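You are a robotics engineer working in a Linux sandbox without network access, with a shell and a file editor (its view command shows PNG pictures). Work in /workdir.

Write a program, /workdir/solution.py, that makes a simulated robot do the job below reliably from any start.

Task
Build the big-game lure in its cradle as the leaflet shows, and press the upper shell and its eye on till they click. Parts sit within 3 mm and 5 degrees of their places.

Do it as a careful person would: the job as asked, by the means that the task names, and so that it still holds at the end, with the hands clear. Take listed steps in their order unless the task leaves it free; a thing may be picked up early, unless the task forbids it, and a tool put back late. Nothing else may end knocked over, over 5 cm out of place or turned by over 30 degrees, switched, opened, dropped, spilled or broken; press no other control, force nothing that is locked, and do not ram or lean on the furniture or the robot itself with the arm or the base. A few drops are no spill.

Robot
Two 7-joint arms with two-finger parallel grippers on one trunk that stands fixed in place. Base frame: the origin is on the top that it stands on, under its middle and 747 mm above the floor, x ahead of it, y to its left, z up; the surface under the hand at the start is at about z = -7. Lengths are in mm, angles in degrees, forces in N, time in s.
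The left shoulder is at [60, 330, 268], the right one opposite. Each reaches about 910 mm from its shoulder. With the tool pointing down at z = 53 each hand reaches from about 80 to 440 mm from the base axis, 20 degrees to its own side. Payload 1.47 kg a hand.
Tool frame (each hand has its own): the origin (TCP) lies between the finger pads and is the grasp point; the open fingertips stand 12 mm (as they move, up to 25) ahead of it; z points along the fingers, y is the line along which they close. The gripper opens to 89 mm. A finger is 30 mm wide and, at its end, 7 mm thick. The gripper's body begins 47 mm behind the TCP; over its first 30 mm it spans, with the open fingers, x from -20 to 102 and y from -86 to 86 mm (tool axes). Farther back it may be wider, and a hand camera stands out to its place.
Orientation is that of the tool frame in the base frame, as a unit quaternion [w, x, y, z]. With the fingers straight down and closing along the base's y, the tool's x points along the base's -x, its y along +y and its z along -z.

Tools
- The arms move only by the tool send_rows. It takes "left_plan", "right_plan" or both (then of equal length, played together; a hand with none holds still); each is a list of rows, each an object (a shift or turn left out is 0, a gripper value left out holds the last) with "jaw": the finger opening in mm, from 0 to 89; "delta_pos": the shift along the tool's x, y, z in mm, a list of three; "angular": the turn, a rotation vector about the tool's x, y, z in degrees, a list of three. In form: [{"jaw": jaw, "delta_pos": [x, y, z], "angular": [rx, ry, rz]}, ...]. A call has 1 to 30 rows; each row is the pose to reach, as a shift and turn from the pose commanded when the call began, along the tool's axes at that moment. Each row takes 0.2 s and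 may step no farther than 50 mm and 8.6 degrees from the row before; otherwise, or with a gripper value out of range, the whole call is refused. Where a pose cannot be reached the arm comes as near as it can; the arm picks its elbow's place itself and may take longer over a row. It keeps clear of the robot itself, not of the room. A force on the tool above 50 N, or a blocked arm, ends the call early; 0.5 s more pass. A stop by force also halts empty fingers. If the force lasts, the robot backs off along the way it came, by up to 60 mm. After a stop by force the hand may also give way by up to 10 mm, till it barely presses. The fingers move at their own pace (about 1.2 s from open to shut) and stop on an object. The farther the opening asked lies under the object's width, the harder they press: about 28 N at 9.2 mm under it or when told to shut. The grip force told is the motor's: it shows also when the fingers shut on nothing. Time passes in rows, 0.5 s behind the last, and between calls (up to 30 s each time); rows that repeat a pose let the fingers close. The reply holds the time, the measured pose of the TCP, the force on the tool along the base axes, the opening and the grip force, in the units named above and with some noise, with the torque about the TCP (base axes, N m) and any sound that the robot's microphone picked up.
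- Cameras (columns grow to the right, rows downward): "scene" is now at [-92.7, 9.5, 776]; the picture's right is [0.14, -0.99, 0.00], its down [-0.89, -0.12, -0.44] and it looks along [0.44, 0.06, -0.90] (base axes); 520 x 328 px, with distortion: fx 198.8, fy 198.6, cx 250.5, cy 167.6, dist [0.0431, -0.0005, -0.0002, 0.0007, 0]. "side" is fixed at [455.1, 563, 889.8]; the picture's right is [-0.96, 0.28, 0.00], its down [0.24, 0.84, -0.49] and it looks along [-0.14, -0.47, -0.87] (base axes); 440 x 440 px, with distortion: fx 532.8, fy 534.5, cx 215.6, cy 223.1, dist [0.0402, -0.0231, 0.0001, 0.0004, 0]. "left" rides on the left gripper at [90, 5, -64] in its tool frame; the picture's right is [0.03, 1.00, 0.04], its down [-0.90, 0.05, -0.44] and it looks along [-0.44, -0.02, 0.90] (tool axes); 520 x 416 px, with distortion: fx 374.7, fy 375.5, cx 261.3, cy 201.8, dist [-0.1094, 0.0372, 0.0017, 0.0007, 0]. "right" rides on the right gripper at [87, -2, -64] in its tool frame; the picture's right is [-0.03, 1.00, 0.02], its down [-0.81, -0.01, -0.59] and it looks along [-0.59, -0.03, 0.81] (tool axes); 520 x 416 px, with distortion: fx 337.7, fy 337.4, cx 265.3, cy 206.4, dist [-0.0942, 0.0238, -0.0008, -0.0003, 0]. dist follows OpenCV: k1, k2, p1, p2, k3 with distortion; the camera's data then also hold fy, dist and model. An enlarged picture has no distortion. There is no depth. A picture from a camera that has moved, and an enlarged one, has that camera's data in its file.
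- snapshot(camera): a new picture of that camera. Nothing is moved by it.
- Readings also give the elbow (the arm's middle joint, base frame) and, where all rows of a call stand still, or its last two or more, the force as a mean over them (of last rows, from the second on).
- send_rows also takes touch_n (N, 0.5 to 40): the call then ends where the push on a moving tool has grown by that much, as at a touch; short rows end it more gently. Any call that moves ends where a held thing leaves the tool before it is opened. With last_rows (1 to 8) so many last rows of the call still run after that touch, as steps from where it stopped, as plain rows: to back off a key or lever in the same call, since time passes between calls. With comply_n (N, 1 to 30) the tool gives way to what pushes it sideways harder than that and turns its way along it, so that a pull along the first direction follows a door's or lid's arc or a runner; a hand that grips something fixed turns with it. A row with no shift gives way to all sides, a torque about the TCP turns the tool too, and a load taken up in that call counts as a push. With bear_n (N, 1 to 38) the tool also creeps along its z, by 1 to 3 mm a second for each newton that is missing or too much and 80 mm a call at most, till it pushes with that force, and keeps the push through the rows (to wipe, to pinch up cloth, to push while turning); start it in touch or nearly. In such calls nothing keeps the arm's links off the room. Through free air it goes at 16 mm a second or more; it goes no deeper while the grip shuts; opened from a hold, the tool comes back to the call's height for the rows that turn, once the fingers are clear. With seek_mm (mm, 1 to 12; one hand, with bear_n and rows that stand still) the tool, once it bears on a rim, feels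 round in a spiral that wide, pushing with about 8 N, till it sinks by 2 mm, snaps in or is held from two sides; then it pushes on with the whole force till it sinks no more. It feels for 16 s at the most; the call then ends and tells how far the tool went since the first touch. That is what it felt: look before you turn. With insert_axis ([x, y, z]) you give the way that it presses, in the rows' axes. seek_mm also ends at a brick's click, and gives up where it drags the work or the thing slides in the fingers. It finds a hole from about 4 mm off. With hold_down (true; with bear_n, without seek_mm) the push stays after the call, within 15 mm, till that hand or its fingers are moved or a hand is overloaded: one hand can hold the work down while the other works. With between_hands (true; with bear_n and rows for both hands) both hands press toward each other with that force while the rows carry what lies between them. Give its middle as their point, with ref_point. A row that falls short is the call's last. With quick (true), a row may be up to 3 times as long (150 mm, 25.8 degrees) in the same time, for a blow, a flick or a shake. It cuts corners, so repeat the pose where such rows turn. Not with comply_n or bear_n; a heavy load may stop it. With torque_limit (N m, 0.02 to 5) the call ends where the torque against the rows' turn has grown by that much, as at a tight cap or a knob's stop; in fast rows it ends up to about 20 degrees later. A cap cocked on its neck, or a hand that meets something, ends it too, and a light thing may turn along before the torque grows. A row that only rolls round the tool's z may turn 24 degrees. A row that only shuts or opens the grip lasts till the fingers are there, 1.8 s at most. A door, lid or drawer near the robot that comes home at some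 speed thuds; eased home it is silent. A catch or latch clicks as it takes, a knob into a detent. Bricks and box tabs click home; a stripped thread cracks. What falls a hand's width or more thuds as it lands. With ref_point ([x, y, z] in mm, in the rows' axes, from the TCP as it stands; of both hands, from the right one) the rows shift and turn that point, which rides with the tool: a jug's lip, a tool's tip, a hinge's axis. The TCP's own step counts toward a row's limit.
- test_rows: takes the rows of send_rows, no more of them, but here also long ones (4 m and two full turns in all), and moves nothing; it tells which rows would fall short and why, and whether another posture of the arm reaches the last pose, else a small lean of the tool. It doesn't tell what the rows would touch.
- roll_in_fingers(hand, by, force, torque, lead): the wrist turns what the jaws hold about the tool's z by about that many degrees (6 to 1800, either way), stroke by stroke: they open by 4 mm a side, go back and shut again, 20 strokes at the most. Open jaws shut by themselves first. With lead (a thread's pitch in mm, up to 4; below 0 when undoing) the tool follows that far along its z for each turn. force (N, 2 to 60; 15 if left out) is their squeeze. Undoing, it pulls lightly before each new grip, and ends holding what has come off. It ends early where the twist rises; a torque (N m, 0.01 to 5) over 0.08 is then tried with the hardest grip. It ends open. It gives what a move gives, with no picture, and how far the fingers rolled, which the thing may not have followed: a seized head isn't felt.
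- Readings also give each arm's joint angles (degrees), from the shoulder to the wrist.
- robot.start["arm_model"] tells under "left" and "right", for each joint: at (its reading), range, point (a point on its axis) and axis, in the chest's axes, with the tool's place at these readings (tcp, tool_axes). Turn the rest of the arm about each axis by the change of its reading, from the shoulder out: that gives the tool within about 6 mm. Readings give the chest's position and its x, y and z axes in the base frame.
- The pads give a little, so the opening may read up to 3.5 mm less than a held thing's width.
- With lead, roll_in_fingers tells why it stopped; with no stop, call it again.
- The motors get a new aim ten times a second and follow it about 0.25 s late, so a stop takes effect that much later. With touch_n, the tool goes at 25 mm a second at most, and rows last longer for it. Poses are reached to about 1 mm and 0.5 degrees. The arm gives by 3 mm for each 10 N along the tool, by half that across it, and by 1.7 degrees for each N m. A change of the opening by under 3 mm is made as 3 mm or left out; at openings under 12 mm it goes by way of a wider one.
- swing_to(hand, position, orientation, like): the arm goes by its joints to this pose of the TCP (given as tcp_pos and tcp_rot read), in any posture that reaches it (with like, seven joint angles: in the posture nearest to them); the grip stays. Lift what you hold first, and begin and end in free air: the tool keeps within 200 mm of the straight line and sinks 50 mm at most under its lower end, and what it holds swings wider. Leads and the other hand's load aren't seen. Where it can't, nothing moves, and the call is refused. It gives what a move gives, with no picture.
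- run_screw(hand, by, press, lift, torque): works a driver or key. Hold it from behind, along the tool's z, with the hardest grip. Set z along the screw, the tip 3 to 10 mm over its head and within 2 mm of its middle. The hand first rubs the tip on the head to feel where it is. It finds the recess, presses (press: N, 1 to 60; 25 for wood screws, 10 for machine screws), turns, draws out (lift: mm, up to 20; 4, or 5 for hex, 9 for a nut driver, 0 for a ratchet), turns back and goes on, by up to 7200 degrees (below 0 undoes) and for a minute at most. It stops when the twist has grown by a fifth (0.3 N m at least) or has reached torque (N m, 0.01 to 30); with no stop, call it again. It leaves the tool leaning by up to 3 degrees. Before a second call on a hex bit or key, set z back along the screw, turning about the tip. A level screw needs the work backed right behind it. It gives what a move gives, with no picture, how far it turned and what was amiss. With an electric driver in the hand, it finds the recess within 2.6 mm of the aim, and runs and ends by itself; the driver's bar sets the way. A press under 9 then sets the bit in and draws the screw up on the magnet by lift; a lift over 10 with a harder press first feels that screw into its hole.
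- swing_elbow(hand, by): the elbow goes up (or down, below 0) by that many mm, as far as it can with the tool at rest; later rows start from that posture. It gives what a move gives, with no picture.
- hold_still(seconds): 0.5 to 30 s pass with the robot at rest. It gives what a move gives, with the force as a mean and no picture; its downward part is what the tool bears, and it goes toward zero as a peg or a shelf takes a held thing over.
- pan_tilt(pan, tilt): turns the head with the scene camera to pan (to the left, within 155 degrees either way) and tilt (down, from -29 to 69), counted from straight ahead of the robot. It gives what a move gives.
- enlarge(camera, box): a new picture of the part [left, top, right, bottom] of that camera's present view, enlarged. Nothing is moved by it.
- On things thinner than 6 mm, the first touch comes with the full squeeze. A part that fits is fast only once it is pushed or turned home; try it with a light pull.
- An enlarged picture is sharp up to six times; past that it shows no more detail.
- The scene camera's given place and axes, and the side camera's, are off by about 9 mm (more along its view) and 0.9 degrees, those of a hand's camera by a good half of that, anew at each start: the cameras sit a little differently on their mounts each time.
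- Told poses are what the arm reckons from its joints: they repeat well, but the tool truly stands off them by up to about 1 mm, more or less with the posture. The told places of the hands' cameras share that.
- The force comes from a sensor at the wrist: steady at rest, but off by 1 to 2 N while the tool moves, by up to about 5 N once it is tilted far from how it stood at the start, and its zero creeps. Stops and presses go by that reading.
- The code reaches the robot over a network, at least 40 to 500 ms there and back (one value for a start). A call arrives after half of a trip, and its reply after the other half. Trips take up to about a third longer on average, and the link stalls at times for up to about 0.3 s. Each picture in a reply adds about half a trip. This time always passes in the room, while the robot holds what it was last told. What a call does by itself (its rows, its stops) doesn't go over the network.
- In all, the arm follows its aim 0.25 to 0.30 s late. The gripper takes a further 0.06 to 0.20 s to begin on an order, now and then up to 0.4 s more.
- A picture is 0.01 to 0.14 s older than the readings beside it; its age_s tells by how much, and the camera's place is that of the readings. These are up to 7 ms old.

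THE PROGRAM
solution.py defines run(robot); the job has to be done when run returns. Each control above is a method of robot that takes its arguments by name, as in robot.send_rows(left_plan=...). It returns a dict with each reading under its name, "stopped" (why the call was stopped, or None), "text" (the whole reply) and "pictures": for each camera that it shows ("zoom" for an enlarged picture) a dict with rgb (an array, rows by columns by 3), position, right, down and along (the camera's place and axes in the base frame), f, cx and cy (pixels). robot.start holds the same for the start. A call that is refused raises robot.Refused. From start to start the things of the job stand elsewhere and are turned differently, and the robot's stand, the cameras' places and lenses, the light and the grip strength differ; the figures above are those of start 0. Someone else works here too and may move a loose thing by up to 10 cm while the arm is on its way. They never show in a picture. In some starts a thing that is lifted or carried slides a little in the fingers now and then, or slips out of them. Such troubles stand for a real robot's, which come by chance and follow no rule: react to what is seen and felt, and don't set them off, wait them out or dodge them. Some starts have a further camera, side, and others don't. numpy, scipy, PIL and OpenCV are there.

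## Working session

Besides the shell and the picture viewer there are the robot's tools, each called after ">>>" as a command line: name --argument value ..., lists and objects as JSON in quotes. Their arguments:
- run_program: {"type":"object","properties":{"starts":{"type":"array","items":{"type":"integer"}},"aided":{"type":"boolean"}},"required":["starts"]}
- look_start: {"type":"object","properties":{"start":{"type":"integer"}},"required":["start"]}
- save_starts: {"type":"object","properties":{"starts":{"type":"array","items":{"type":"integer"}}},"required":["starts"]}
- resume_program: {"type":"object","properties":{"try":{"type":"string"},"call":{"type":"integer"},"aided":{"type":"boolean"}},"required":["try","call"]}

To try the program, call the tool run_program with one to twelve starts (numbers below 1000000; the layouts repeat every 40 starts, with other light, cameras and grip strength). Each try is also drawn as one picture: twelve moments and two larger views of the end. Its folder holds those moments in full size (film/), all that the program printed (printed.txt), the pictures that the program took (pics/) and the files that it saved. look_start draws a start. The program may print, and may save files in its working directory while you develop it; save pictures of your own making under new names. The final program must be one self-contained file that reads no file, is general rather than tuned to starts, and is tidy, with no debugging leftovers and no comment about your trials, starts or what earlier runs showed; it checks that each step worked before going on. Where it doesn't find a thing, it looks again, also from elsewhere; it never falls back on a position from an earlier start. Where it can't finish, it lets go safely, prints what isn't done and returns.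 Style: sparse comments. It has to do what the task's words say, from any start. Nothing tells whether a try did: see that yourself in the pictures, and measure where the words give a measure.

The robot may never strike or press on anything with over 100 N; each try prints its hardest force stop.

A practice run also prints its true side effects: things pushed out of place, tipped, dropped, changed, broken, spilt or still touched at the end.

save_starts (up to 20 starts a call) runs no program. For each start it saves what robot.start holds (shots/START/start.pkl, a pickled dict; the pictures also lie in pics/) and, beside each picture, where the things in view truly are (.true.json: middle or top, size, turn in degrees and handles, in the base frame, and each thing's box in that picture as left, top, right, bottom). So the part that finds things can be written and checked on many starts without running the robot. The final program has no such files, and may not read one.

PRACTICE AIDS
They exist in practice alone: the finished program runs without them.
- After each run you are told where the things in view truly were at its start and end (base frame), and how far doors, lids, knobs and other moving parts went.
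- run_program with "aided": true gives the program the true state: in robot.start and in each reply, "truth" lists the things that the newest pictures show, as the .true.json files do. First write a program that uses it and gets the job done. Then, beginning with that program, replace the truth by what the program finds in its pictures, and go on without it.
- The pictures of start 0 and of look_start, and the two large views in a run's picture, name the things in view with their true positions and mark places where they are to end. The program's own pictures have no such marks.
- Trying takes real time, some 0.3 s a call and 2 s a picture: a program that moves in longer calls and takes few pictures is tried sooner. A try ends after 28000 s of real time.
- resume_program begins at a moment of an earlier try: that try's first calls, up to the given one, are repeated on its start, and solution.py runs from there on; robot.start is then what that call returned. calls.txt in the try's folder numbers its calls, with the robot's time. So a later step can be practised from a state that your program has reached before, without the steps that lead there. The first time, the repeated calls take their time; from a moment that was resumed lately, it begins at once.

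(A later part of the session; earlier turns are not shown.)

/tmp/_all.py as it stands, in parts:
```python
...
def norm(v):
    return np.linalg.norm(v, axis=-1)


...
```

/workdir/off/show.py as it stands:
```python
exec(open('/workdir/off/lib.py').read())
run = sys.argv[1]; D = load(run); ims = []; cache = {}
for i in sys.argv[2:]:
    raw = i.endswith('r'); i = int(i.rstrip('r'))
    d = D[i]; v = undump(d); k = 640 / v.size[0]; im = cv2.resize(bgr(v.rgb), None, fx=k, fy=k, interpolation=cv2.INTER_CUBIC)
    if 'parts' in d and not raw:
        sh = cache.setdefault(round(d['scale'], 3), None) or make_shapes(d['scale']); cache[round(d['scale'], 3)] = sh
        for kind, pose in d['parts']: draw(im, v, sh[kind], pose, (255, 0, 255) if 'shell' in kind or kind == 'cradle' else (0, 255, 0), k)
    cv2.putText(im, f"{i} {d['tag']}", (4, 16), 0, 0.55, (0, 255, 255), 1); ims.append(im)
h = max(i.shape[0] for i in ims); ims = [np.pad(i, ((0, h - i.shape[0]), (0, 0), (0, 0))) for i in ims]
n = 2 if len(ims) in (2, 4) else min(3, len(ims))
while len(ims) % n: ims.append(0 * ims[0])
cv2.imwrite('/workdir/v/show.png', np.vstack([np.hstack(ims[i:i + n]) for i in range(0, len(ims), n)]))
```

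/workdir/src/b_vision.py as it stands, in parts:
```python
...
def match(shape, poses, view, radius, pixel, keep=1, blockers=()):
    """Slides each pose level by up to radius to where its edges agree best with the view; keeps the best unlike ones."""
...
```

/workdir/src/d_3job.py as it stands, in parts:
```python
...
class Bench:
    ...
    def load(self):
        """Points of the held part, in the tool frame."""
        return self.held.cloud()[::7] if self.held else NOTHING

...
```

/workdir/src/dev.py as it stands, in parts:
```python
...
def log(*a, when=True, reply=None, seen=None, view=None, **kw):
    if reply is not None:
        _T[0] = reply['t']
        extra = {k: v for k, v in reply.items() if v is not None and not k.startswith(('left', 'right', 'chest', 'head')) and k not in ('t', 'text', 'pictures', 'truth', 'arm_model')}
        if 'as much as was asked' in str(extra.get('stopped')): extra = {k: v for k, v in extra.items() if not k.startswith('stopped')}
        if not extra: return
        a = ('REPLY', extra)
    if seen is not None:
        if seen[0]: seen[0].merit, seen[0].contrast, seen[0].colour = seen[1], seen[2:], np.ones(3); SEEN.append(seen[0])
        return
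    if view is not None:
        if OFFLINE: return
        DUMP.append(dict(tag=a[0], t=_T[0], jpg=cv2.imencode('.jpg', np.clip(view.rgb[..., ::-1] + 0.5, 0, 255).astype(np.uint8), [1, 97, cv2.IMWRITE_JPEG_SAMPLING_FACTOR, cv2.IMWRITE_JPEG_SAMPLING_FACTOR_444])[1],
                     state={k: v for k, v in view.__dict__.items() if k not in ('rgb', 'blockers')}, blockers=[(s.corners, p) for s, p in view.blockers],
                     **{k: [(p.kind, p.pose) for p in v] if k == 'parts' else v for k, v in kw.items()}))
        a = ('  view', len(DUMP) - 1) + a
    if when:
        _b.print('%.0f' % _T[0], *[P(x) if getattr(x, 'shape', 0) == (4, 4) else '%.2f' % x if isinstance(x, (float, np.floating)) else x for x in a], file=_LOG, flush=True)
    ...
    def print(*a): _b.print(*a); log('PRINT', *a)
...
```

>>> run_program --starts '[22,35,0,1,5,8,13,16]' --aided true

```text
start 22: the program ran to its end; ended at 912 s after 565 calls; force stops 0; side effects: none; picture: runs/012_start22/film.png
truly, at the start (base frame, mm): lure cradle middle [259.0, 30.0, 13.0], turned -169.0 degrees; lower lure shell middle [189.0, 291.0, 18.0], turned 98.0 degrees; brass weight middle [276.0, -379.0, 10.0], turned -103.0 degrees; brass weight middle [253.0, -238.0, 10.0], turned -16.0 degrees; brass weight middle [304.0, -180.0, 19.0], turned 162.0 degrees; lure rattle middle [429.0, -300.0, 19.0], turned 176.0 degrees; lure rattle middle [241.0, -175.0, 10.0], turned 146.0 degrees; hook hanger middle [380.0, -206.0, 18.0], turned -76.0 degrees; hook hanger middle [287.0, -234.0, 18.0], turned 5.0 degrees; hook hanger middle [358.0, -285.0, 18.0], turned 165.0 degrees; diving lip middle [391.0, -281.0, 23.0], turned -85.0 degrees; upper lure shell middle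 [301.0, 333.0, 16.0], turned -48.0 degrees; lure eye middle [310.0, -344.0, 19.0], turned -80.0 degrees; lure leaflet middle [552.0, -8.0, 130.0], turned -83.0 degrees; orange t-shirt middle [465.0, -523.0, 29.0], its own corners (two of the hem, then the upper outer ends) [[484.0, -600.0, -2.0], [462.0, -531.0, -2.0], [552.0, -457.0, -2.0], [399.0, -591.0, -2.0]], the middle of its top edge [471.0, -437.0, 2.0], 21% lying open; lure fittings board middle [348.0, -259.0, 7.0], turned -80.0 degrees
truly, at the end (base frame, mm): lure cradle middle [259.0, 30.0, 13.0], turned -169.0 degrees; lower lure shell middle [261.0, 24.0, 29.0], turned -170.0 degrees; brass weight middle [285.0, 39.0, 32.0], turned 23.0 degrees; brass weight middle [262.0, 37.0, 32.0], turned -1.0 degrees; brass weight middle [309.0, 39.0, 32.0], turned -163.0 degrees; lure rattle middle [250.0, 9.0, 32.0], turned -123.0 degrees; lure rattle middle [220.0, 6.0, 32.0], turned 125.0 degrees; hook hanger middle [163.0, 7.0, 31.0], turned -170.0 degrees; hook hanger middle [339.0, 41.0, 31.0], turned 173.0 degrees; hook hanger middle [230.0, 43.0, 31.0], turned 100.0 degrees; diving lip middle [180.0, 34.0, 33.0], turned 141.0 degrees; upper lure shell middle [261.0, 24.0, 44.0], turned -170.0 degrees; lure eye middle [185.0, 7.0, 54.0], turned -9.0 degrees; lure body board middle [248.0, 307.0, 2.0], turned -73.0 degrees; folded orange t-shirt middle [191.0, -562.0, 28.0], turned -78.0 degrees; folded orange t-shirt middle [200.0, -556.0, 7.0], turned -81.0 degrees
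done

start 35: the program ran to its end; ended at 606 s after 468 calls; force stops 0; side effects: lure hanger0 is still touched; picture: runs/012_start35/film.png
truly, at the start (base frame, mm): lure cradle middle [258.0, -1.0, 16.0], turned -41.0 degrees; lower lure shell middle [307.0, 252.0, 21.0], turned -77.0 degrees; brass weight middle [330.0, -223.0, 16.0], turned 115.0 degrees; brass weight middle [383.0, -210.0, 22.0], turned 103.0 degrees; brass weight middle [259.0, -341.0, 22.0], turned 143.0 degrees; lure rattle middle [402.0, -297.0, 7.0], turned 84.0 degrees; lure rattle middle [399.0, -266.0, 8.0], turned 78.0 degrees; hook hanger middle [285.0, -167.0, 21.0], turned 86.0 degrees; hook hanger middle [383.0, -237.0, 21.0], turned 30.0 degrees; hook hanger middle [238.0, -258.0, 21.0], turned -147.0 degrees; diving lip middle [330.0, -314.0, 26.0], turned -96.0 degrees; upper lure shell middle [383.0, 275.0, 19.0], turned 86.0 degrees; lure eye middle [235.0, -328.0, 21.0], turned -99.0 degrees; lure leaflet middle [602.0, 72.0, 132.0], turned -93.0 degrees; lure fittings board middle [299.0, -265.0, 10.0], turned -99.0 degrees; orange t-shirt middle [333.0, -554.0, 31.0], its own corners (two of the hem, then the upper outer ends) [[330.0, -633.0, 1.0], [328.0, -561.0, 0.0], [436.0, -515.0, 0.0], [251.0, -601.0, 0.0]], the middle of its top edge [364.0, -473.0, 4.0], 21% lying open
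truly, at the end (base frame, mm): lure cradle middle [258.0, -1.0, 16.0], turned -41.0 degrees; lower lure shell middle [265.0, 3.0, 33.0], turned -41.0 degrees; brass weight middle [255.0, -6.0, 37.0], turned -120.0 degrees; brass weight middle [220.0, 32.0, 37.0], turned 53.0 degrees; brass weight middle [237.0, 12.0, 37.0], turned 94.0 degrees; lure rattle middle [284.0, 4.0, 37.0], turned -87.0 degrees; lure rattle middle [306.0, -19.0, 37.0], turned -169.0 degrees; hook hanger middle [346.0, -62.0, 45.0], turned -28.0 degrees; hook hanger middle [383.0, -237.0, 21.0], turned 30.0 degrees; hook hanger middle [238.0, -258.0, 21.0], turned -147.0 degrees; diving lip middle [330.0, -314.0, 26.0], turned -96.0 degrees; upper lure shell middle [383.0, 275.0, 19.0], turned 86.0 degrees; lure eye middle [235.0, -328.0, 21.0], turned -99.0 degrees; lure fittings board middle [299.0, -265.0, 10.0], turned -99.0 degrees; lure leaflet middle [602.0, 72.0, 132.0], turned -93.0 degrees; lure body board middle [359.0, 270.0, 3.0], turned -77.0 degrees
TROUBLE the hanger at 91 mm does not go in

start 0: the program ran to its end; ended at 730 s after 481 calls; force stops 0; side effects: lure bib is still touched; picture: runs/012_start0/film.png
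truly, at the start (base frame, mm): lure cradle middle [272.0, 32.0, 9.0], turned 127.0 degrees; lower lure shell middle [301.0, 335.0, 14.0], turned -110.0 degrees; brass weight middle [215.0, -185.0, 6.0], turned -118.0 degrees; brass weight middle [266.0, -243.0, 14.0], turned 98.0 degrees; brass weight middle [205.0, -342.0, 6.0], turned 151.0 degrees; lure rattle middle [340.0, -188.0, 14.0], turned 70.0 degrees; lure rattle middle [317.0, -127.0, 1.0], turned -20.0 degrees; hook hanger middle [394.0, -166.0, 13.0], turned 52.0 degrees; hook hanger middle [306.0, -249.0, 13.0], turned -52.0 degrees; hook hanger middle [212.0, -146.0, 4.0], turned -166.0 degrees; diving lip middle [373.0, -306.0, 18.0], turned -91.0 degrees; upper lure shell middle [402.0, 282.0, 12.0], turned -109.0 degrees; lure eye middle [248.0, -320.0, 13.0], turned -97.0 degrees; lure leaflet middle [580.0, 99.0, 125.0], turned -102.0 degrees; lure fittings board middle [310.0, -254.0, 2.0], turned -97.0 degrees; orange t-shirt middle [345.0, -545.0, 25.0], its own corners (two of the hem, then the upper outer ends) [[344.0, -624.0, -6.0], [340.0, -552.0, -6.0], [447.0, -504.0, -6.0], [264.0, -594.0, -6.0]], the middle of its top edge [374.0, -464.0, -2.0], 21% lying open
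truly, at the end (base frame, mm): lure cradle middle [272.0, 32.0, 9.0], turned 127.0 degrees; lower lure shell middle [266.0, 28.0, 25.0], turned 127.0 degrees; brass weight middle [301.0, -7.0, 28.0], turned -177.0 degrees; brass weight middle [290.0, 14.0, 28.0], turned 124.0 degrees; brass weight middle [277.0, 34.0, 28.0], turned 123.0 degrees; lure rattle middle [248.0, 32.0, 28.0], turned 66.0 degrees; lure rattle middle [232.0, 57.0, 28.0], turned 91.0 degrees; hook hanger middle [269.0, 64.0, 27.0], turned 36.0 degrees; hook hanger middle [326.0, -52.0, 27.0], turned -53.0 degrees; hook hanger middle [206.0, 108.0, 27.0], turned 127.0 degrees; diving lip middle [238.0, 104.0, 42.0], turned 77.0 degrees; upper lure shell middle [402.0, 282.0, 12.0], turned -109.0 degrees; lure eye middle [248.0, -320.0, 13.0], turned -97.0 degrees; lure body board middle [369.0, 294.0, -3.0], turned -93.0 degrees; lure leaflet middle [580.0, 99.0, 125.0], turned -102.0 degrees; lure fittings board middle [310.0, -254.0, 2.0], turned -97.0 degrees
TROUBLE the lip does not go in

start 1: the program ran to its end; ended at 937 s after 579 calls; force stops 0; side effects: none; picture: runs/012_start1/film.png
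truly, at the start (base frame, mm): lure cradle middle [277.0, 68.0, 10.0], turned 119.0 degrees; lower lure shell middle [294.0, 450.0, 16.0], turned 112.0 degrees; brass weight middle [433.0, -177.0, 16.0], turned -8.0 degrees; brass weight middle [265.0, -246.0, 7.0], turned -126.0 degrees; brass weight middle [233.0, -162.0, 1.0], turned 111.0 degrees; lure rattle middle [400.0, -287.0, 16.0], turned -103.0 degrees; lure rattle middle [380.0, -85.0, 16.0], turned -135.0 degrees; hook hanger middle [353.0, -124.0, 15.0], turned 126.0 degrees; hook hanger middle [443.0, -245.0, 15.0], turned 124.0 degrees; hook hanger middle [380.0, -233.0, 15.0], turned 111.0 degrees; diving lip middle [429.0, -249.0, 20.0], turned -74.0 degrees; upper lure shell middle [187.0, 391.0, 14.0], turned -77.0 degrees; lure eye middle [327.0, -297.0, 15.0], turned -73.0 degrees; lure leaflet middle [555.0, 189.0, 127.0], turned -90.0 degrees; orange t-shirt middle [467.0, -462.0, 26.0], its own corners (two of the hem, then the upper outer ends) [[486.0, -539.0, -4.0], [464.0, -470.0, -4.0], [555.0, -396.0, -5.0], [402.0, -530.0, -5.0]], the middle of its top edge [474.0, -376.0, -1.0], 21% lying open; lure fittings board middle [356.0, -202.0, 4.0], turned -73.0 degrees
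truly, at the end (base frame, mm): lure cradle middle [277.0, 68.0, 10.0], turned 119.0 degrees; lower lure shell middle [269.0, 65.0, 27.0], turned 119.0 degrees; brass weight middle [300.0, 25.0, 30.0], turned 26.0 degrees; brass weight middle [291.0, 48.0, 30.0], turned -97.0 degrees; brass weight middle [281.0, 70.0, 30.0], turned -27.0 degrees; lure rattle middle [252.0, 72.0, 30.0], turned -81.0 degrees; lure rattle middle [239.0, 99.0, 30.0], turned -75.0 degrees; hook hanger middle [278.0, 102.0, 29.0], turned 29.0 degrees; hook hanger middle [319.0, -24.0, 29.0], turned -62.0 degrees; hook hanger middle [221.0, 154.0, 29.0], turned 117.0 degrees; diving lip middle [252.0, 148.0, 31.0], turned 71.0 degrees; upper lure shell middle [269.0, 65.0, 42.0], turned 119.0 degrees; lure eye middle [228.0, 134.0, 52.0], turned -17.0 degrees; folded orange t-shirt middle [194.0, -500.0, 25.0], turned -78.0 degrees; lure body board middle [254.0, 392.0, -1.0], turned -75.0 degrees; folded orange t-shirt middle [203.0, -494.0, 4.0], turned -81.0 degrees
done

start 5: the program ran to its end; ended at 751 s after 552 calls; force stops 0; side effects: none; picture: runs/012_start5/film.png
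truly, at the start (base frame, mm): lure cradle middle [298.0, -33.0, 14.0], turned -101.0 degrees; lower lure shell middle [422.0, 209.0, 19.0], turned 126.0 degrees; brass weight middle [176.0, -328.0, 19.0], turned 7.0 degrees; brass weight middle [248.0, -398.0, 11.0], turned -60.0 degrees; brass weight middle [275.0, -326.0, 19.0], turned -138.0 degrees; lure rattle middle [208.0, -339.0, 19.0], turned -177.0 degrees; lure rattle middle [177.0, -270.0, 19.0], turned 56.0 degrees; hook hanger middle [287.0, -414.0, 9.0], turned 180.0 degrees; hook hanger middle [354.0, -325.0, 9.0], turned 26.0 degrees; hook hanger middle [223.0, -239.0, 18.0], turned -62.0 degrees; diving lip middle [297.0, -332.0, 23.0], turned -94.0 degrees; upper lure shell middle [313.0, 333.0, 16.0], turned -95.0 degrees; lure eye middle [191.0, -362.0, 16.0], turned -94.0 degrees; lure leaflet middle [576.0, 34.0, 129.0], turned -102.0 degrees; orange t-shirt middle [276.0, -592.0, 28.0], its own corners (two of the hem, then the upper outer ends) [[267.0, -671.0, -2.0], [271.0, -598.0, -2.0], [382.0, -561.0, -2.0], [191.0, -632.0, -2.0]], the middle of its top edge [313.0, -514.0, 2.0], 21% lying open; lure body board middle [354.0, 265.0, 1.0], turned -101.0 degrees
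truly, at the end (base frame, mm): lure cradle middle [298.0, -33.0, 14.0], turned -101.0 degrees; lower lure shell middle [306.0, -33.0, 31.0], turned -100.0 degrees; brass weight middle [294.0, -28.0, 35.0], turned 41.0 degrees; brass weight middle [309.0, 21.0, 35.0], turned -78.0 degrees; brass weight middle [301.0, -3.0, 35.0], turned -86.0 degrees; lure rattle middle [317.0, -50.0, 35.0], turned -79.0 degrees; lure rattle middle [308.0, -81.0, 35.0], turned 68.0 degrees; hook hanger middle [275.0, -57.0, 34.0], turned 170.0 degrees; hook hanger middle [286.0, -139.0, 34.0], turned -100.0 degrees; hook hanger middle [326.0, 74.0, 34.0], turned 80.0 degrees; diving lip middle [264.0, -112.0, 36.0], turned -151.0 degrees; upper lure shell middle [306.0, -33.0, 47.0], turned -101.0 degrees; lure eye middle [294.0, -117.0, 58.0], turned -101.0 degrees; orange t-shirt middle [276.0, -592.0, 28.0], its own corners (two of the hem, then the upper outer ends) [[267.0, -671.0, -2.0], [271.0, -598.0, -2.0], [382.0, -561.0, -2.0], [191.0, -632.0, -2.0]], the middle of its top edge [313.0, -514.0, 2.0], 21% lying open; lure body board middle [354.0, 265.0, 1.0], turned -101.0 degrees; lure fittings board middle [251.0, -292.0, 6.0], turned -94.0 degrees
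done

start 8: the program ran to its end; ended at 750 s after 593 calls; force stops 0; side effects: none; picture: runs/012_start8/film.png
truly, at the start (base frame, mm): lure cradle middle [302.0, 46.0, 8.0], turned -86.0 degrees; lower lure shell middle [211.0, 371.0, 14.0], turned -110.0 degrees; brass weight middle [267.0, -190.0, 14.0], turned -145.0 degrees; brass weight middle [253.0, -333.0, 14.0], turned 72.0 degrees; brass weight middle [240.0, -149.0, 14.0], turned -104.0 degrees; lure rattle middle [368.0, -138.0, 14.0], turned -7.0 degrees; lure rattle middle [409.0, -200.0, 5.0], turned 68.0 degrees; hook hanger middle [336.0, -215.0, 13.0], turned -149.0 degrees; hook hanger middle [241.0, -237.0, 13.0], turned -147.0 degrees; hook hanger middle [280.0, -254.0, 13.0], turned -8.0 degrees; diving lip middle [394.0, -284.0, 18.0], turned -81.0 degrees; upper lure shell middle [330.0, 361.0, 12.0], turned 70.0 degrees; lure eye middle [276.0, -330.0, 13.0], turned -86.0 degrees; orange t-shirt middle [416.0, -519.0, 24.0], its own corners (two of the hem, then the upper outer ends) [[427.0, -598.0, -6.0], [412.0, -527.0, -6.0], [511.0, -463.0, -7.0], [344.0, -580.0, -7.0]], the middle of its top edge [432.0, -434.0, -3.0], 21% lying open; lure leaflet middle [589.0, 44.0, 125.0], turned -91.0 degrees; folded orange t-shirt middle [140.0, -528.0, 23.0], turned -84.0 degrees
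truly, at the end (base frame, mm): lure cradle middle [303.0, 46.0, 8.0], turned -86.0 degrees; lower lure shell middle [311.0, 46.0, 24.0], turned -86.0 degrees; brass weight middle [300.0, 95.0, 28.0], turned -110.0 degrees; brass weight middle [299.0, 47.0, 28.0], turned 131.0 degrees; brass weight middle [299.0, 71.0, 28.0], turned 111.0 degrees; lure rattle middle [325.0, 3.0, 28.0], turned 33.0 degrees; lure rattle middle [324.0, 33.0, 28.0], turned 41.0 degrees; hook hanger middle [319.0, -54.0, 27.0], turned -86.0 degrees; hook hanger middle [304.0, 146.0, 27.0], turned 94.0 degrees; hook hanger middle [289.0, 16.0, 27.0], turned -175.0 degrees; diving lip middle [293.0, -35.0, 29.0], turned -134.0 degrees; upper lure shell middle [311.0, 46.0, 39.0], turned -86.0 degrees; lure eye middle [320.0, -33.0, 50.0], turned 120.0 degrees; lure body board middle [275.0, 360.0, -3.0], turned -93.0 degrees; orange t-shirt middle [416.0, -519.0, 24.0], its own corners (two of the hem, then the upper outer ends) [[427.0, -598.0, -6.0], [412.0, -527.0, -6.0], [511.0, -463.0, -7.0], [344.0, -580.0, -7.0]], the middle of its top edge [432.0, -434.0, -3.0], 21% lying open; folded orange t-shirt middle [140.0, -528.0, 23.0], turned -84.0 degrees
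TROUBLE the right arm did not arrive (stopped in row 6 (right hand): the held thing left the tool; the commanded pose is now the measured one)
done

start 13: the program ran to its end; ended at 856 s after 615 calls; force stops 0; side effects: none; picture: runs/012_start13/film.png
truly, at the start (base frame, mm): lure cradle middle [258.0, -2.0, 14.0], turned -178.0 degrees; lower lure shell middle [254.0, 235.0, 19.0], turned 105.0 degrees; brass weight middle [318.0, -181.0, 19.0], turned 144.0 degrees; brass weight middle [239.0, -180.0, 10.0], turned -28.0 degrees; brass weight middle [294.0, -193.0, 19.0], turned -41.0 degrees; lure rattle middle [402.0, -146.0, 19.0], turned 37.0 degrees; lure rattle middle [371.0, -140.0, 19.0], turned 165.0 degrees; hook hanger middle [422.0, -313.0, 9.0], turned 113.0 degrees; hook hanger middle [322.0, -220.0, 18.0], turned 77.0 degrees; hook hanger middle [325.0, -305.0, 18.0], turned 20.0 degrees; diving lip middle [381.0, -267.0, 23.0], turned -82.0 degrees; upper lure shell middle [331.0, 247.0, 17.0], turned -62.0 degrees; lure eye middle [289.0, -319.0, 17.0], turned -86.0 degrees; orange t-shirt middle [435.0, -511.0, 28.0], its own corners (two of the hem, then the upper outer ends) [[449.0, -588.0, -2.0], [431.0, -518.0, -2.0], [527.0, -450.0, -2.0], [365.0, -574.0, -2.0]], the middle of its top edge [447.0, -425.0, 2.0], 21% lying open; lure leaflet middle [568.0, 24.0, 129.0], turned -74.0 degrees; folded orange t-shirt middle [159.0, -531.0, 28.0], turned -82.0 degrees
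truly, at the end (base frame, mm): lure cradle middle [258.0, -2.0, 14.0], turned -178.0 degrees; lower lure shell middle [260.0, -10.0, 31.0], turned -179.0 degrees; brass weight middle [287.0, 1.0, 35.0], turned 109.0 degrees; brass weight middle [261.0, 4.0, 35.0], turned 80.0 degrees; brass weight middle [313.0, -1.0, 35.0], turned -41.0 degrees; lure rattle middle [246.0, -23.0, 35.0], turned 88.0 degrees; lure rattle middle [214.0, -21.0, 35.0], turned 158.0 degrees; hook hanger middle [368.0, -7.0, 34.0], turned 2.0 degrees; hook hanger middle [152.0, -12.0, 34.0], turned -179.0 degrees; hook hanger middle [230.0, 16.0, 34.0], turned 91.0 degrees; diving lip middle [174.0, 16.0, 36.0], turned 130.0 degrees; upper lure shell middle [260.0, -10.0, 47.0], turned -179.0 degrees; lure eye middle [175.0, -15.0, 58.0], turned -120.0 degrees; folded orange t-shirt middle [159.0, -531.0, 28.0], turned -82.0 degrees; orange t-shirt middle [435.0, -511.0, 28.0], its own corners (two of the hem, then the upper outer ends) [[449.0, -588.0, -2.0], [431.0, -518.0, -2.0], [527.0, -450.0, -2.0], [365.0, -574.0, -2.0]], the middle of its top edge [447.0, -425.0, 2.0], 21% lying open; folded orange t-shirt middle [169.0, -526.0, 7.0], turned -85.0 degrees
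TROUBLE the right arm did not arrive (stopped in row 5 (right hand): the held thing left the tool; the commanded pose is now the measured one)
done

start 16: the program ran to its end; ended at 1048 s after 664 calls; force stops 1, the hardest at 50 N; side effects: none; picture: runs/012_start16/film.png
truly, at the start (base frame, mm): lure cradle middle [295.0, 29.0, 17.0], turned 5.0 degrees; lower lure shell middle [377.0, 288.0, 22.0], turned 116.0 degrees; brass weight middle [300.0, -288.0, 23.0], turned 81.0 degrees; brass weight middle [344.0, -248.0, 23.0], turned 113.0 degrees; brass weight middle [363.0, -292.0, 23.0], turned -19.0 degrees; lure rattle middle [400.0, -172.0, 13.0], turned 86.0 degrees; lure rattle middle [344.0, -364.0, 23.0], turned -90.0 degrees; hook hanger middle [307.0, -201.0, 22.0], turned 123.0 degrees; hook hanger middle [232.0, -284.0, 12.0], turned 108.0 degrees; hook hanger middle [248.0, -358.0, 12.0], turned 88.0 degrees; diving lip middle [396.0, -339.0, 27.0], turned -99.0 degrees; upper lure shell middle [270.0, 237.0, 20.0], turned 91.0 degrees; lure eye middle [280.0, -372.0, 22.0], turned -87.0 degrees; orange t-shirt middle [410.0, -562.0, 32.0], its own corners (two of the hem, then the upper outer ends) [[419.0, -641.0, 1.0], [406.0, -570.0, 1.0], [506.0, -508.0, 1.0], [337.0, -621.0, 1.0]], the middle of its top edge [428.0, -478.0, 5.0], 21% lying open; lure fittings board middle [328.0, -291.0, 10.0], turned -87.0 degrees; lure leaflet middle [581.0, 131.0, 132.0], turned -96.0 degrees
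truly, at the end (base frame, mm): lure cradle middle [295.0, 29.0, 17.0], turned 5.0 degrees; lower lure shell middle [296.0, 39.0, 34.0], turned 4.0 degrees; brass weight middle [243.0, 28.0, 38.0], turned 132.0 degrees; brass weight middle [269.0, 26.0, 38.0], turned 89.0 degrees; brass weight middle [295.0, 26.0, 38.0], turned -156.0 degrees; lure rattle middle [310.0, 53.0, 38.0], turned 113.0 degrees; lure rattle middle [341.0, 53.0, 38.0], turned -60.0 degrees; hook hanger middle [403.0, 46.0, 37.0], turned 4.0 degrees; hook hanger middle [190.0, 32.0, 37.0], turned -176.0 degrees; hook hanger middle [327.0, 15.0, 37.0], turned -87.0 degrees; diving lip middle [383.0, 17.0, 38.0], turned -46.0 degrees; upper lure shell middle [296.0, 39.0, 50.0], turned 4.0 degrees; lure eye middle [380.0, 48.0, 61.0], turned -26.0 degrees; orange t-shirt middle [410.0, -562.0, 32.0], its own corners (two of the hem, then the upper outer ends) [[419.0, -641.0, 1.0], [406.0, -570.0, 1.0], [506.0, -508.0, 1.0], [337.0, -621.0, 1.0]], the middle of its top edge [428.0, -478.0, 5.0], 21% lying open; folded orange t-shirt middle [134.0, -565.0, 31.0], turned -86.0 degrees; lure body board middle [331.0, 261.0, 4.0], turned -75.0 degrees
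TROUBLE the right arm did not arrive (stopped in row 4 (right hand): the held thing left the tool; the commanded pose is now the measured one)
TROUBLE the weight is not where it was
done
```

```bash
cd /workdir; cp -r src bak/src_012; echo == 35; grep -A200 "plan hanger at 91" runs/012_start35/log.txt | grep -vE "plan|examine" | head -12 | cut -c1-170; echo == 0; grep -A200 "plan lip" runs/012_start0/log.txt | head -24| cut -c1-200; echo == 16; grep -B3 -A4 "50 N\|above 50\|force on the tool" runs/012_start16/log.txt | cut -c1-250 | head -20; for s in 8 13 16 35; do echo == $s; grep -B2 -A5 "REPLY.*left the tool" runs/012_start$s/log.txt | grep -v "REPLY\|PRINT\|loose" | cut -c1-200; done
```

```text
== 35
540 gripped 11.70 11.54 from 27.54 off [0.46 0.15 -0.66|-0.2 0.1 -0.0] [-0.2  0.1  0.5]
546 held 0.68 [-0.06  0.07 -0.07] [-1.04  0.15 -0.45] open 11.70
546   view 46 work 0.87 [0.59 0.40 -0.09|0.0 0.0 -0.0]
550 held 0.67 [ 0.04  0.01 -0.02] [-0.07  0.06 -1.72] open 11.70
550   view 47 work 0.65 [0.44 -0.22 0.15|0.0 0.0 0.1]
556 lowered True [-0.04 -0.82 -2.84|-0.5 -0.2 -0.3] [-0.2  0.2  1. ]
558 held 0.69 [ 0.03 -0.02 -0.01] [-0.05  0.32 -1.98] open 11.70
558   view 48 work 0.61 [0.22 -0.13 0.02|0.0 -0.0 -0.0]
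564 lowered True [0.48 -0.37 -2.74|0.1 -0.3 0.3] [0.2 0.2 0.6]
565 held 0.68 [ 0.04  0.05 -0.01] [-0.23  0.54 -1.02] open 11.70
565   view 49 work 0.67 [0.83 -0.08 -0.24|-0.0 0.0 0.2]
570 lowered True [0.09 -0.22 -8.10|0.2 -0.2 0.3] [-0.3  0.2  0.6]
== 0
633 plan lip right 1.20 tool [370.41 -314.17 43.22|-179.6 -6.7 -91.8] grip [35.41 0.00 26.97|180.0 0.0 0.0] put [242.13 116.92 56.91|-180.0 0.0 76.3]
637   view 58 examine lip 0.76 [372.68 -281.48 13.89|0.4 -6.9 -91.7] moved [1.11 0.68 1.67] foot 7.03
641   view 59 examine lip 0.74 [373.61 -282.01 14.61|0.1 -7.0 -91.6] moved [ 0.96 -0.53  0.74] foot 7.74
641 plan lip right 1.24 tool [372.70 -313.87 45.67|-179.9 -7.0 -91.6] grip [35.41 0.00 26.97|180.0 0.0 0.0] put [242.13 116.92 56.91|-180.0 0.0 76.3]
652 gripped 2.80 2.71 from 18.71 off [-0.03 0.40 -0.23|0.1 0.2 -0.0] [0.5 0.1 0. ]
661 held 0.45 [-0.73 -0.3  -0.78] [ 1.05 -0.02  0.18] open 2.80
661   view 60 work 0.81 [0.66 0.31 0.07|0.1 0.0 -0.0]
665 held 0.60 [-0.02  0.14 -0.04] [ 0.69 -0.52  0.2 ] open 2.80
665   view 61 work 0.70 [0.09 -0.39 0.01|0.0 -0.0 -0.1]
672 lowered True [0.24 0.32 -12.99|0.1 0.2 0.0] [0.3 0.1 0.9]
674 held 0.57 [-0.09  0.04 -0.09] [-0.01  0.12 -0.18] open 2.80
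674   view 62 work 0.69 [0.01 -0.03 0.03|0.0 -0.0 -0.0]
680 lowered True [0.83 0.64 -13.04|0.1 -0.1 -0.2] [ 0.  -0.1  1.1]
682 held 0.60 [ 0.04 -0.04  0.05] [-0.05  0.27  0.06] open 2.80
682   view 63 work 0.70 [-0.01 -0.34 0.13|0.0 -0.0 0.1]
688 lowered True [0.31 -0.06 -12.84|-0.1 -0.3 -0.1] [0.1 0.  0.5]
690 held 0.54 [-0.04  0.18 -0.04] [ 0.26  0.04 -0.38] open 2.80
690   view 64 work 0.70 [0.00 0.01 -0.02|0.0 -0.0 0.1]
696 lowered True [0.21 1.11 -12.77|0.1 -0.4 -0.4] [0.1 0.  0.3]
698 held 0.55 [0.02 0.03 0.03] [ 0.12  0.62 -0.  ] open 2.80
698   view 65 work 0.72 [0.06 0.11 0.13|0.0 -0.0 -0.0]
704 lowered True [0.93 0.20 -12.77|-0.0 0.2 0.1] [ 0.2 -0.1  0.8]
706 held 0.64 [ 0.14 -0.18  0.17] [-0.3   1.3   0.29] open 2.80
706   view 66 work 0.72 [0.02 -0.12 -0.29|0.0 -0.0 0.1]
== 16
10   view 0 scene 0.94
10 room [479.14 131.78 -5.00|0.0 0.0 -4.0] [   1.      0.09    0.   -718.2    -0.09    1.      0.   -659.41]
56 seen [293.79 37.88 21.24|0.0 0.0 4.4] 0.33
70 REPLY {'stopped': 'stopped in row 10 (right hand): the force on the tool passed its limit at 50 N (the readings are from after the stop); the commanded pose is now the measured one', 'stops so far': '1, the hardest at 50 N', 'stopped in row 10 (ri
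70 calibrated [6.47 2.40 -3.29|0.2 0.0 0.2] [293.81 37.87 20.98|0.0 0.0 4.4] 283.87 0.38
72 REPLY {'stops so far': '1, the hardest at 50 N'}
76 REPLY {'stops so far': '1, the hardest at 50 N'}
76   view 1 survey [ 303.81 -237.13] 0
76 loose [('rat', 401, -173, 15), ('wei', 298, -288, 22), ('wei', 343, -248, 23), ('rat', 343, -364, 22), ('han', 236, -294, 14), ('han', 312, -210, 21), ('wei', 361, -292, 20), ('lip', 393, -340, 24)]
98 REPLY {'stops so far': '1, the hardest at 50 N'}
98   view 2 survey [ 303.81 -237.13] 75
98 loose [('rat', 401, -173, 15), ('wei', 298, -288, 22), ('wei', 343, -248, 23), ('rat', 343, -364, 22), ('han', 236, -294, 14), ('han', 312, -210, 21), ('wei', 361, -292, 20), ('lip', 393, -340, 24), ('eye', 278, -378, 18), ('han', 247, -369, 12), 
126 REPLY {'stops so far': '1, the hardest at 50 N'}
129 REPLY {'stops so far': '1, the hardest at 50 N'}
132 REPLY {'stops so far': '1, the hardest at 50 N'}
136 REPLY {'stops so far': '1, the hardest at 50 N'}
141 REPLY {'stops so far': '1, the hardest at 50 N'}
145 REPLY {'stops so far': '1, the hardest at 50 N'}
151 REPLY {'stops so far': '1, the hardest at 50 N'}
153 REPLY {'stops so far': '1, the hardest at 50 N'}
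== 8
227 plan weight at -26 mm right 0.74 tool [238.95 -149.30 42.02|-180.0 0.1 45.2] grip [0.00 0.00 40.34|180.0 0.0 0.0] put [298.42 70.43 57.20|180.0 0.0 84.3]
238 gripped 12.70 12.81 from 28.81 off [0.24 0.54 0.22|-0.0 -0.2 0.5] [0.  0.1 0.2]
242   view 15 survey [ 238.1 -149.8] 0
260   view 16 survey [ 320.11 -228.92] 0
== 13
267 plan weight at -26 mm right 0.44 tool [318.12 -180.99 46.60|-180.0 -0.1 28.4] grip [0.00 0.00 41.35|180.0 0.0 0.0] put [286.80 1.14 63.03|180.0 0.0 -8.7]
279 gripped 13.60 13.76 from 29.76 off [0.09 -0.63 0.60|0.0 0.2 -0.3] [-0.2 -0.5 -0.1]
285   view 15 survey [ 317.3 -181.7] 0
285 plan weight at -26 mm right 0.07 tool [316.00 -181.78 45.42|-179.9 0.0 31.3] grip [0.00 0.00 41.35|180.0 0.0 0.0] put [286.80 1.14 63.03|180.0 0.0 -8.7]
310   view 16 examine weight 0.94 [316.79 -181.95 4.94|0.1 -0.2 -7.2] moved [ 0.78 -0.24  0.87] foot 8.12
== 16
364 gripped 13.60 13.66 from 29.66 off [0.46 -0.03 -0.36|-0.2 -0.0 -0.2] [0.3 0.1 0.1]
370 plan weight at -2 mm right 1.64 tool [284.27 -360.22 50.10|179.5 -8.4 -120.6] grip [-4.33 0.00 43.57|180.0 -10.0 0.0] put [296.62 24.68 68.29|180.0 -10.0 -175.8]
373   view 22 examine weight 0.56 [281.89 -375.73 7.47|2.8 7.3 8.2] moved [  1.42 -13.06   0.92] foot 6.74
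== 35
```

```bash
cd /workdir && cat > off/held.py <<'E'
import sys, glob, re
import numpy as np
for f in sorted(glob.glob(f'/workdir/runs/{sys.argv[1]}*/log.txt')):
    name = ''
    for l in open(f):
        if ' plan ' in l and 'tool' in l: name = ' '.join(l.split(' tool')[0].split()[2:-2])
        if re.match(r'\d+ held', l):
            n = [float(x) for x in re.findall(r'-?\d+\.?\d*', l)]
            if n[1] < 0.5 or np.linalg.norm(n[2:5]) > 1.5 or np.linalg.norm(n[5:8]) > 3: print(f.split('/')[-2][4:], name, l.strip())
E
python3 off/held.py 012 | cut -c1-120; grep -hE "touched|bear|heard" runs/012_start{22,1,5}/log.txt | cut -c1-100
```

```text
start0 lower shell 200 held 0.78 [0.99 0.49 1.41] [-0.31 -2.92  0.18] open 54.80
start0 lip 661 held 0.45 [-0.73 -0.3  -0.78] [ 1.05 -0.02  0.18] open 2.80
start13 lower shell 190 held 0.75 [7.43 0.24 6.77] [ 0.12 -1.   -0.74] open 57.60
808 touched 1.48
811 REPLY {'heard': 'snap'}
811 bear 38 [262.70 19.00 73.60|-179.7 -0.0 -168.1] [-8.7  9.4 36.9]
823 touched 0.28
890 touched 1.11
893 REPLY {'heard': 'snap'}
893 bear 38 [185.10 8.20 80.90|179.6 0.2 70.5] [ -6.9 -15.9  37.9]
903 touched -0.19
830 touched 1.52
833 REPLY {'heard': 'snap'}
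833 bear 38 [271.30 61.00 72.40|-179.6 0.1 -60.8] [-9.2 10.2 36.9]
844 touched 0.52
912 touched 1.31
915 REPLY {'heard': 'snap'}
915 bear 38 [228.70 133.90 79.00|179.7 -0.1 68.7] [ -4.1 -15.8  37.9]
928 touched 0.11
660 touched 1.41
663 REPLY {'heard': 'snap'}
663 bear 38 [309.50 -34.90 77.60|-179.9 -0.1 -101.0] [-9.5 12.1 38.4]
672 touched 0.21
732 touched 1.21
735 REPLY {'heard': 'snap'}
735 bear 38 [296.30 -115.90 85.70|-179.6 -0.5 -20.6] [ -6.6 -11.5  38.1]
744 touched 0.31
```

```bash
cd /workdir && sed -i "s/and k not in ('t', 'text', 'pictures', 'truth', 'arm_model')}/and not k.startswith(('stops so', 'stopped in', 'hardest')) and k not in ('t', 'text', 'pictures', 'truth', 'arm_model')}/" src/dev.py; python3 - <<'E'
import pickle
m,ch,C=pickle.load(open('runs/012_start16/calls.pkl','rb'))
for i,c in enumerate(C):
    if '50 N' in str(c.get('after',{}).get('stopped')):
        for d in C[i-4:i+1]:
            p=d['args']['right_plan']; print(d['name'], len(p), {k:v for k,v in d['args'].items() if k!='right_plan'}, [round(x,2) for x in p[-1]['delta_pos']], d['before']['t'], d['after'].get('t'), d['after'].get('right_tcp_pos'), d['after'].get('right_ft_force'), d['after'].get('right_opening'), d['after'].get('right_grasp_force'))
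        print(c['after']['text'][:1200]); break
E
grep -A12 "REPLY.*left the tool" runs/012_start16/log.txt | grep -v "stops so far': '1, the hardest at 50 N'}" | cut -c1-330; python3 off/show.py 012_start0 59 60 61 61r; cp v/show.png v/a.png;  python3 off/show.py 012_start35 45 46 47 48r
```

```text
send_rows 9 {'touch_n': 6} [-0.13, -0.89, 39.4] 60.7 63.5 [293.8, 38.2, 56.0] [0.1, -0.1, 0.0] 0.0 20.7
send_rows 3 {'touch_n': 6} [0.28, 0.1, 2.51] 63.5 65.0 [294.1, 37.5, 52.7] [0.2, -0.1, 0.0] 0.0 20.9
send_rows 2 {'touch_n': 6} [-0.46, 0.19, -0.79] 65.0 66.3 [293.7, 37.9, 54.0] [0.3, 0.2, 0.2] 0.0 20.7
send_rows 2 {'touch_n': 6} [0.05, -0.07, 0.5] 66.3 67.7 [294.0, 38.1, 53.3] [0.3, -0.1, 0.1] 0.0 20.9
send_rows 14 {'touch_n': 4} [0.12, 0.22, 14.8] 67.7 70.5 [294.1, 38.8, 45.2] [0.2, -0.1, 0.5] 0.0 20.6
t: 70.5
left_tcp_pos: [310.2, 329.8, 295.1]
left_tcp_rot: [0.0, 1.0, 0.0, 0.002]
left_ft_force: [0.5, 0.1, -0.1]
left_wrist_torque: [-0.02, 0.09, 0.0]
left_opening: 88.8
left_grasp_force: 0.0
left_joint angles: [-0.4, -46.5, 0.3, 143.7, 0.2, 82.6, -0.2]
left_elbow: [-116.9, 329.1, 508.1]
right_tcp_pos: [294.1, 38.8, 45.2]
right_tcp_rot: [0.002, 0.804, -0.594, 0.001]
right_ft_force: [0.2, -0.1, 0.5]
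right_wrist_torque: [0.02, 0.02, -0.01]
right_opening: 0.0
right_grasp_force: 20.6
right_joint angles: [37.4, 13.5, 19.7, 135.4, -8.5, 32.4, 136.7]
right_elbow: [142.1, -244.9, 541.1]
right joints allow a turn about the tool's z of: [40.0, -350.0]
chest position: [-0.2, -0.2, 268.0]
chest axes: [[1.0, 0.0, 0.0], [0.0, 1.0, 0.0], [0.0, 0.0, 1.0]]
head pan, tilt: [-0.1, 60.1]
stops so far: 1, the hardest at 50 N
stopped in row 10 (right hand): the force on the tool passed its limit at 50 N (the readings are from after the stop); the commanded pose is now the measured one
368 REPLY {'stopped': 'stopped in row 4 (right hand): the held thing left the tool; the commanded pose is now the measured one', 'stops so far': '1, the hardest at 50 N', 'stopped in row 4 (right hand)': 'the held thing left the tool; the commanded pose is now the measured one'}
368 PRINT TROUBLE the right arm did not arrive (stopped in row 4 (right hand): the held thing left the tool; the commanded pose is now the measured one)
370 plan weight at -2 mm right 1.64 tool [284.27 -360.22 50.10|179.5 -8.4 -120.6] grip [-4.33 0.00 43.57|180.0 -10.0 0.0] put [296.62 24.68 68.29|180.0 -10.0 -175.8]
373   view 22 examine weight 0.56 [281.89 -375.73 7.47|2.8 7.3 8.2] moved [  1.42 -13.06   0.92] foot 6.74
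377   view 23 examine weight 0.30 [276.27 -372.21 -5.90|-0.4 6.5 8.5] moved [ -5.91   4.24 -13.34] foot -6.51
377 PRINT TROUBLE the weight is not where it was
384   view 24 survey [ 283.71 -376.14] 0
384 loose [('rat', 401, -173, 15), ('rat', 343, -364, 22), ('han', 236, -294, 14), ('han', 312, -210, 21), ('lip', 395, -339, 26), ('eye', 278, -378, 18), ('han', 247, -369, 12), ('upp', 269, 237, 18), ('weiL', 353, -256, 16)]
```

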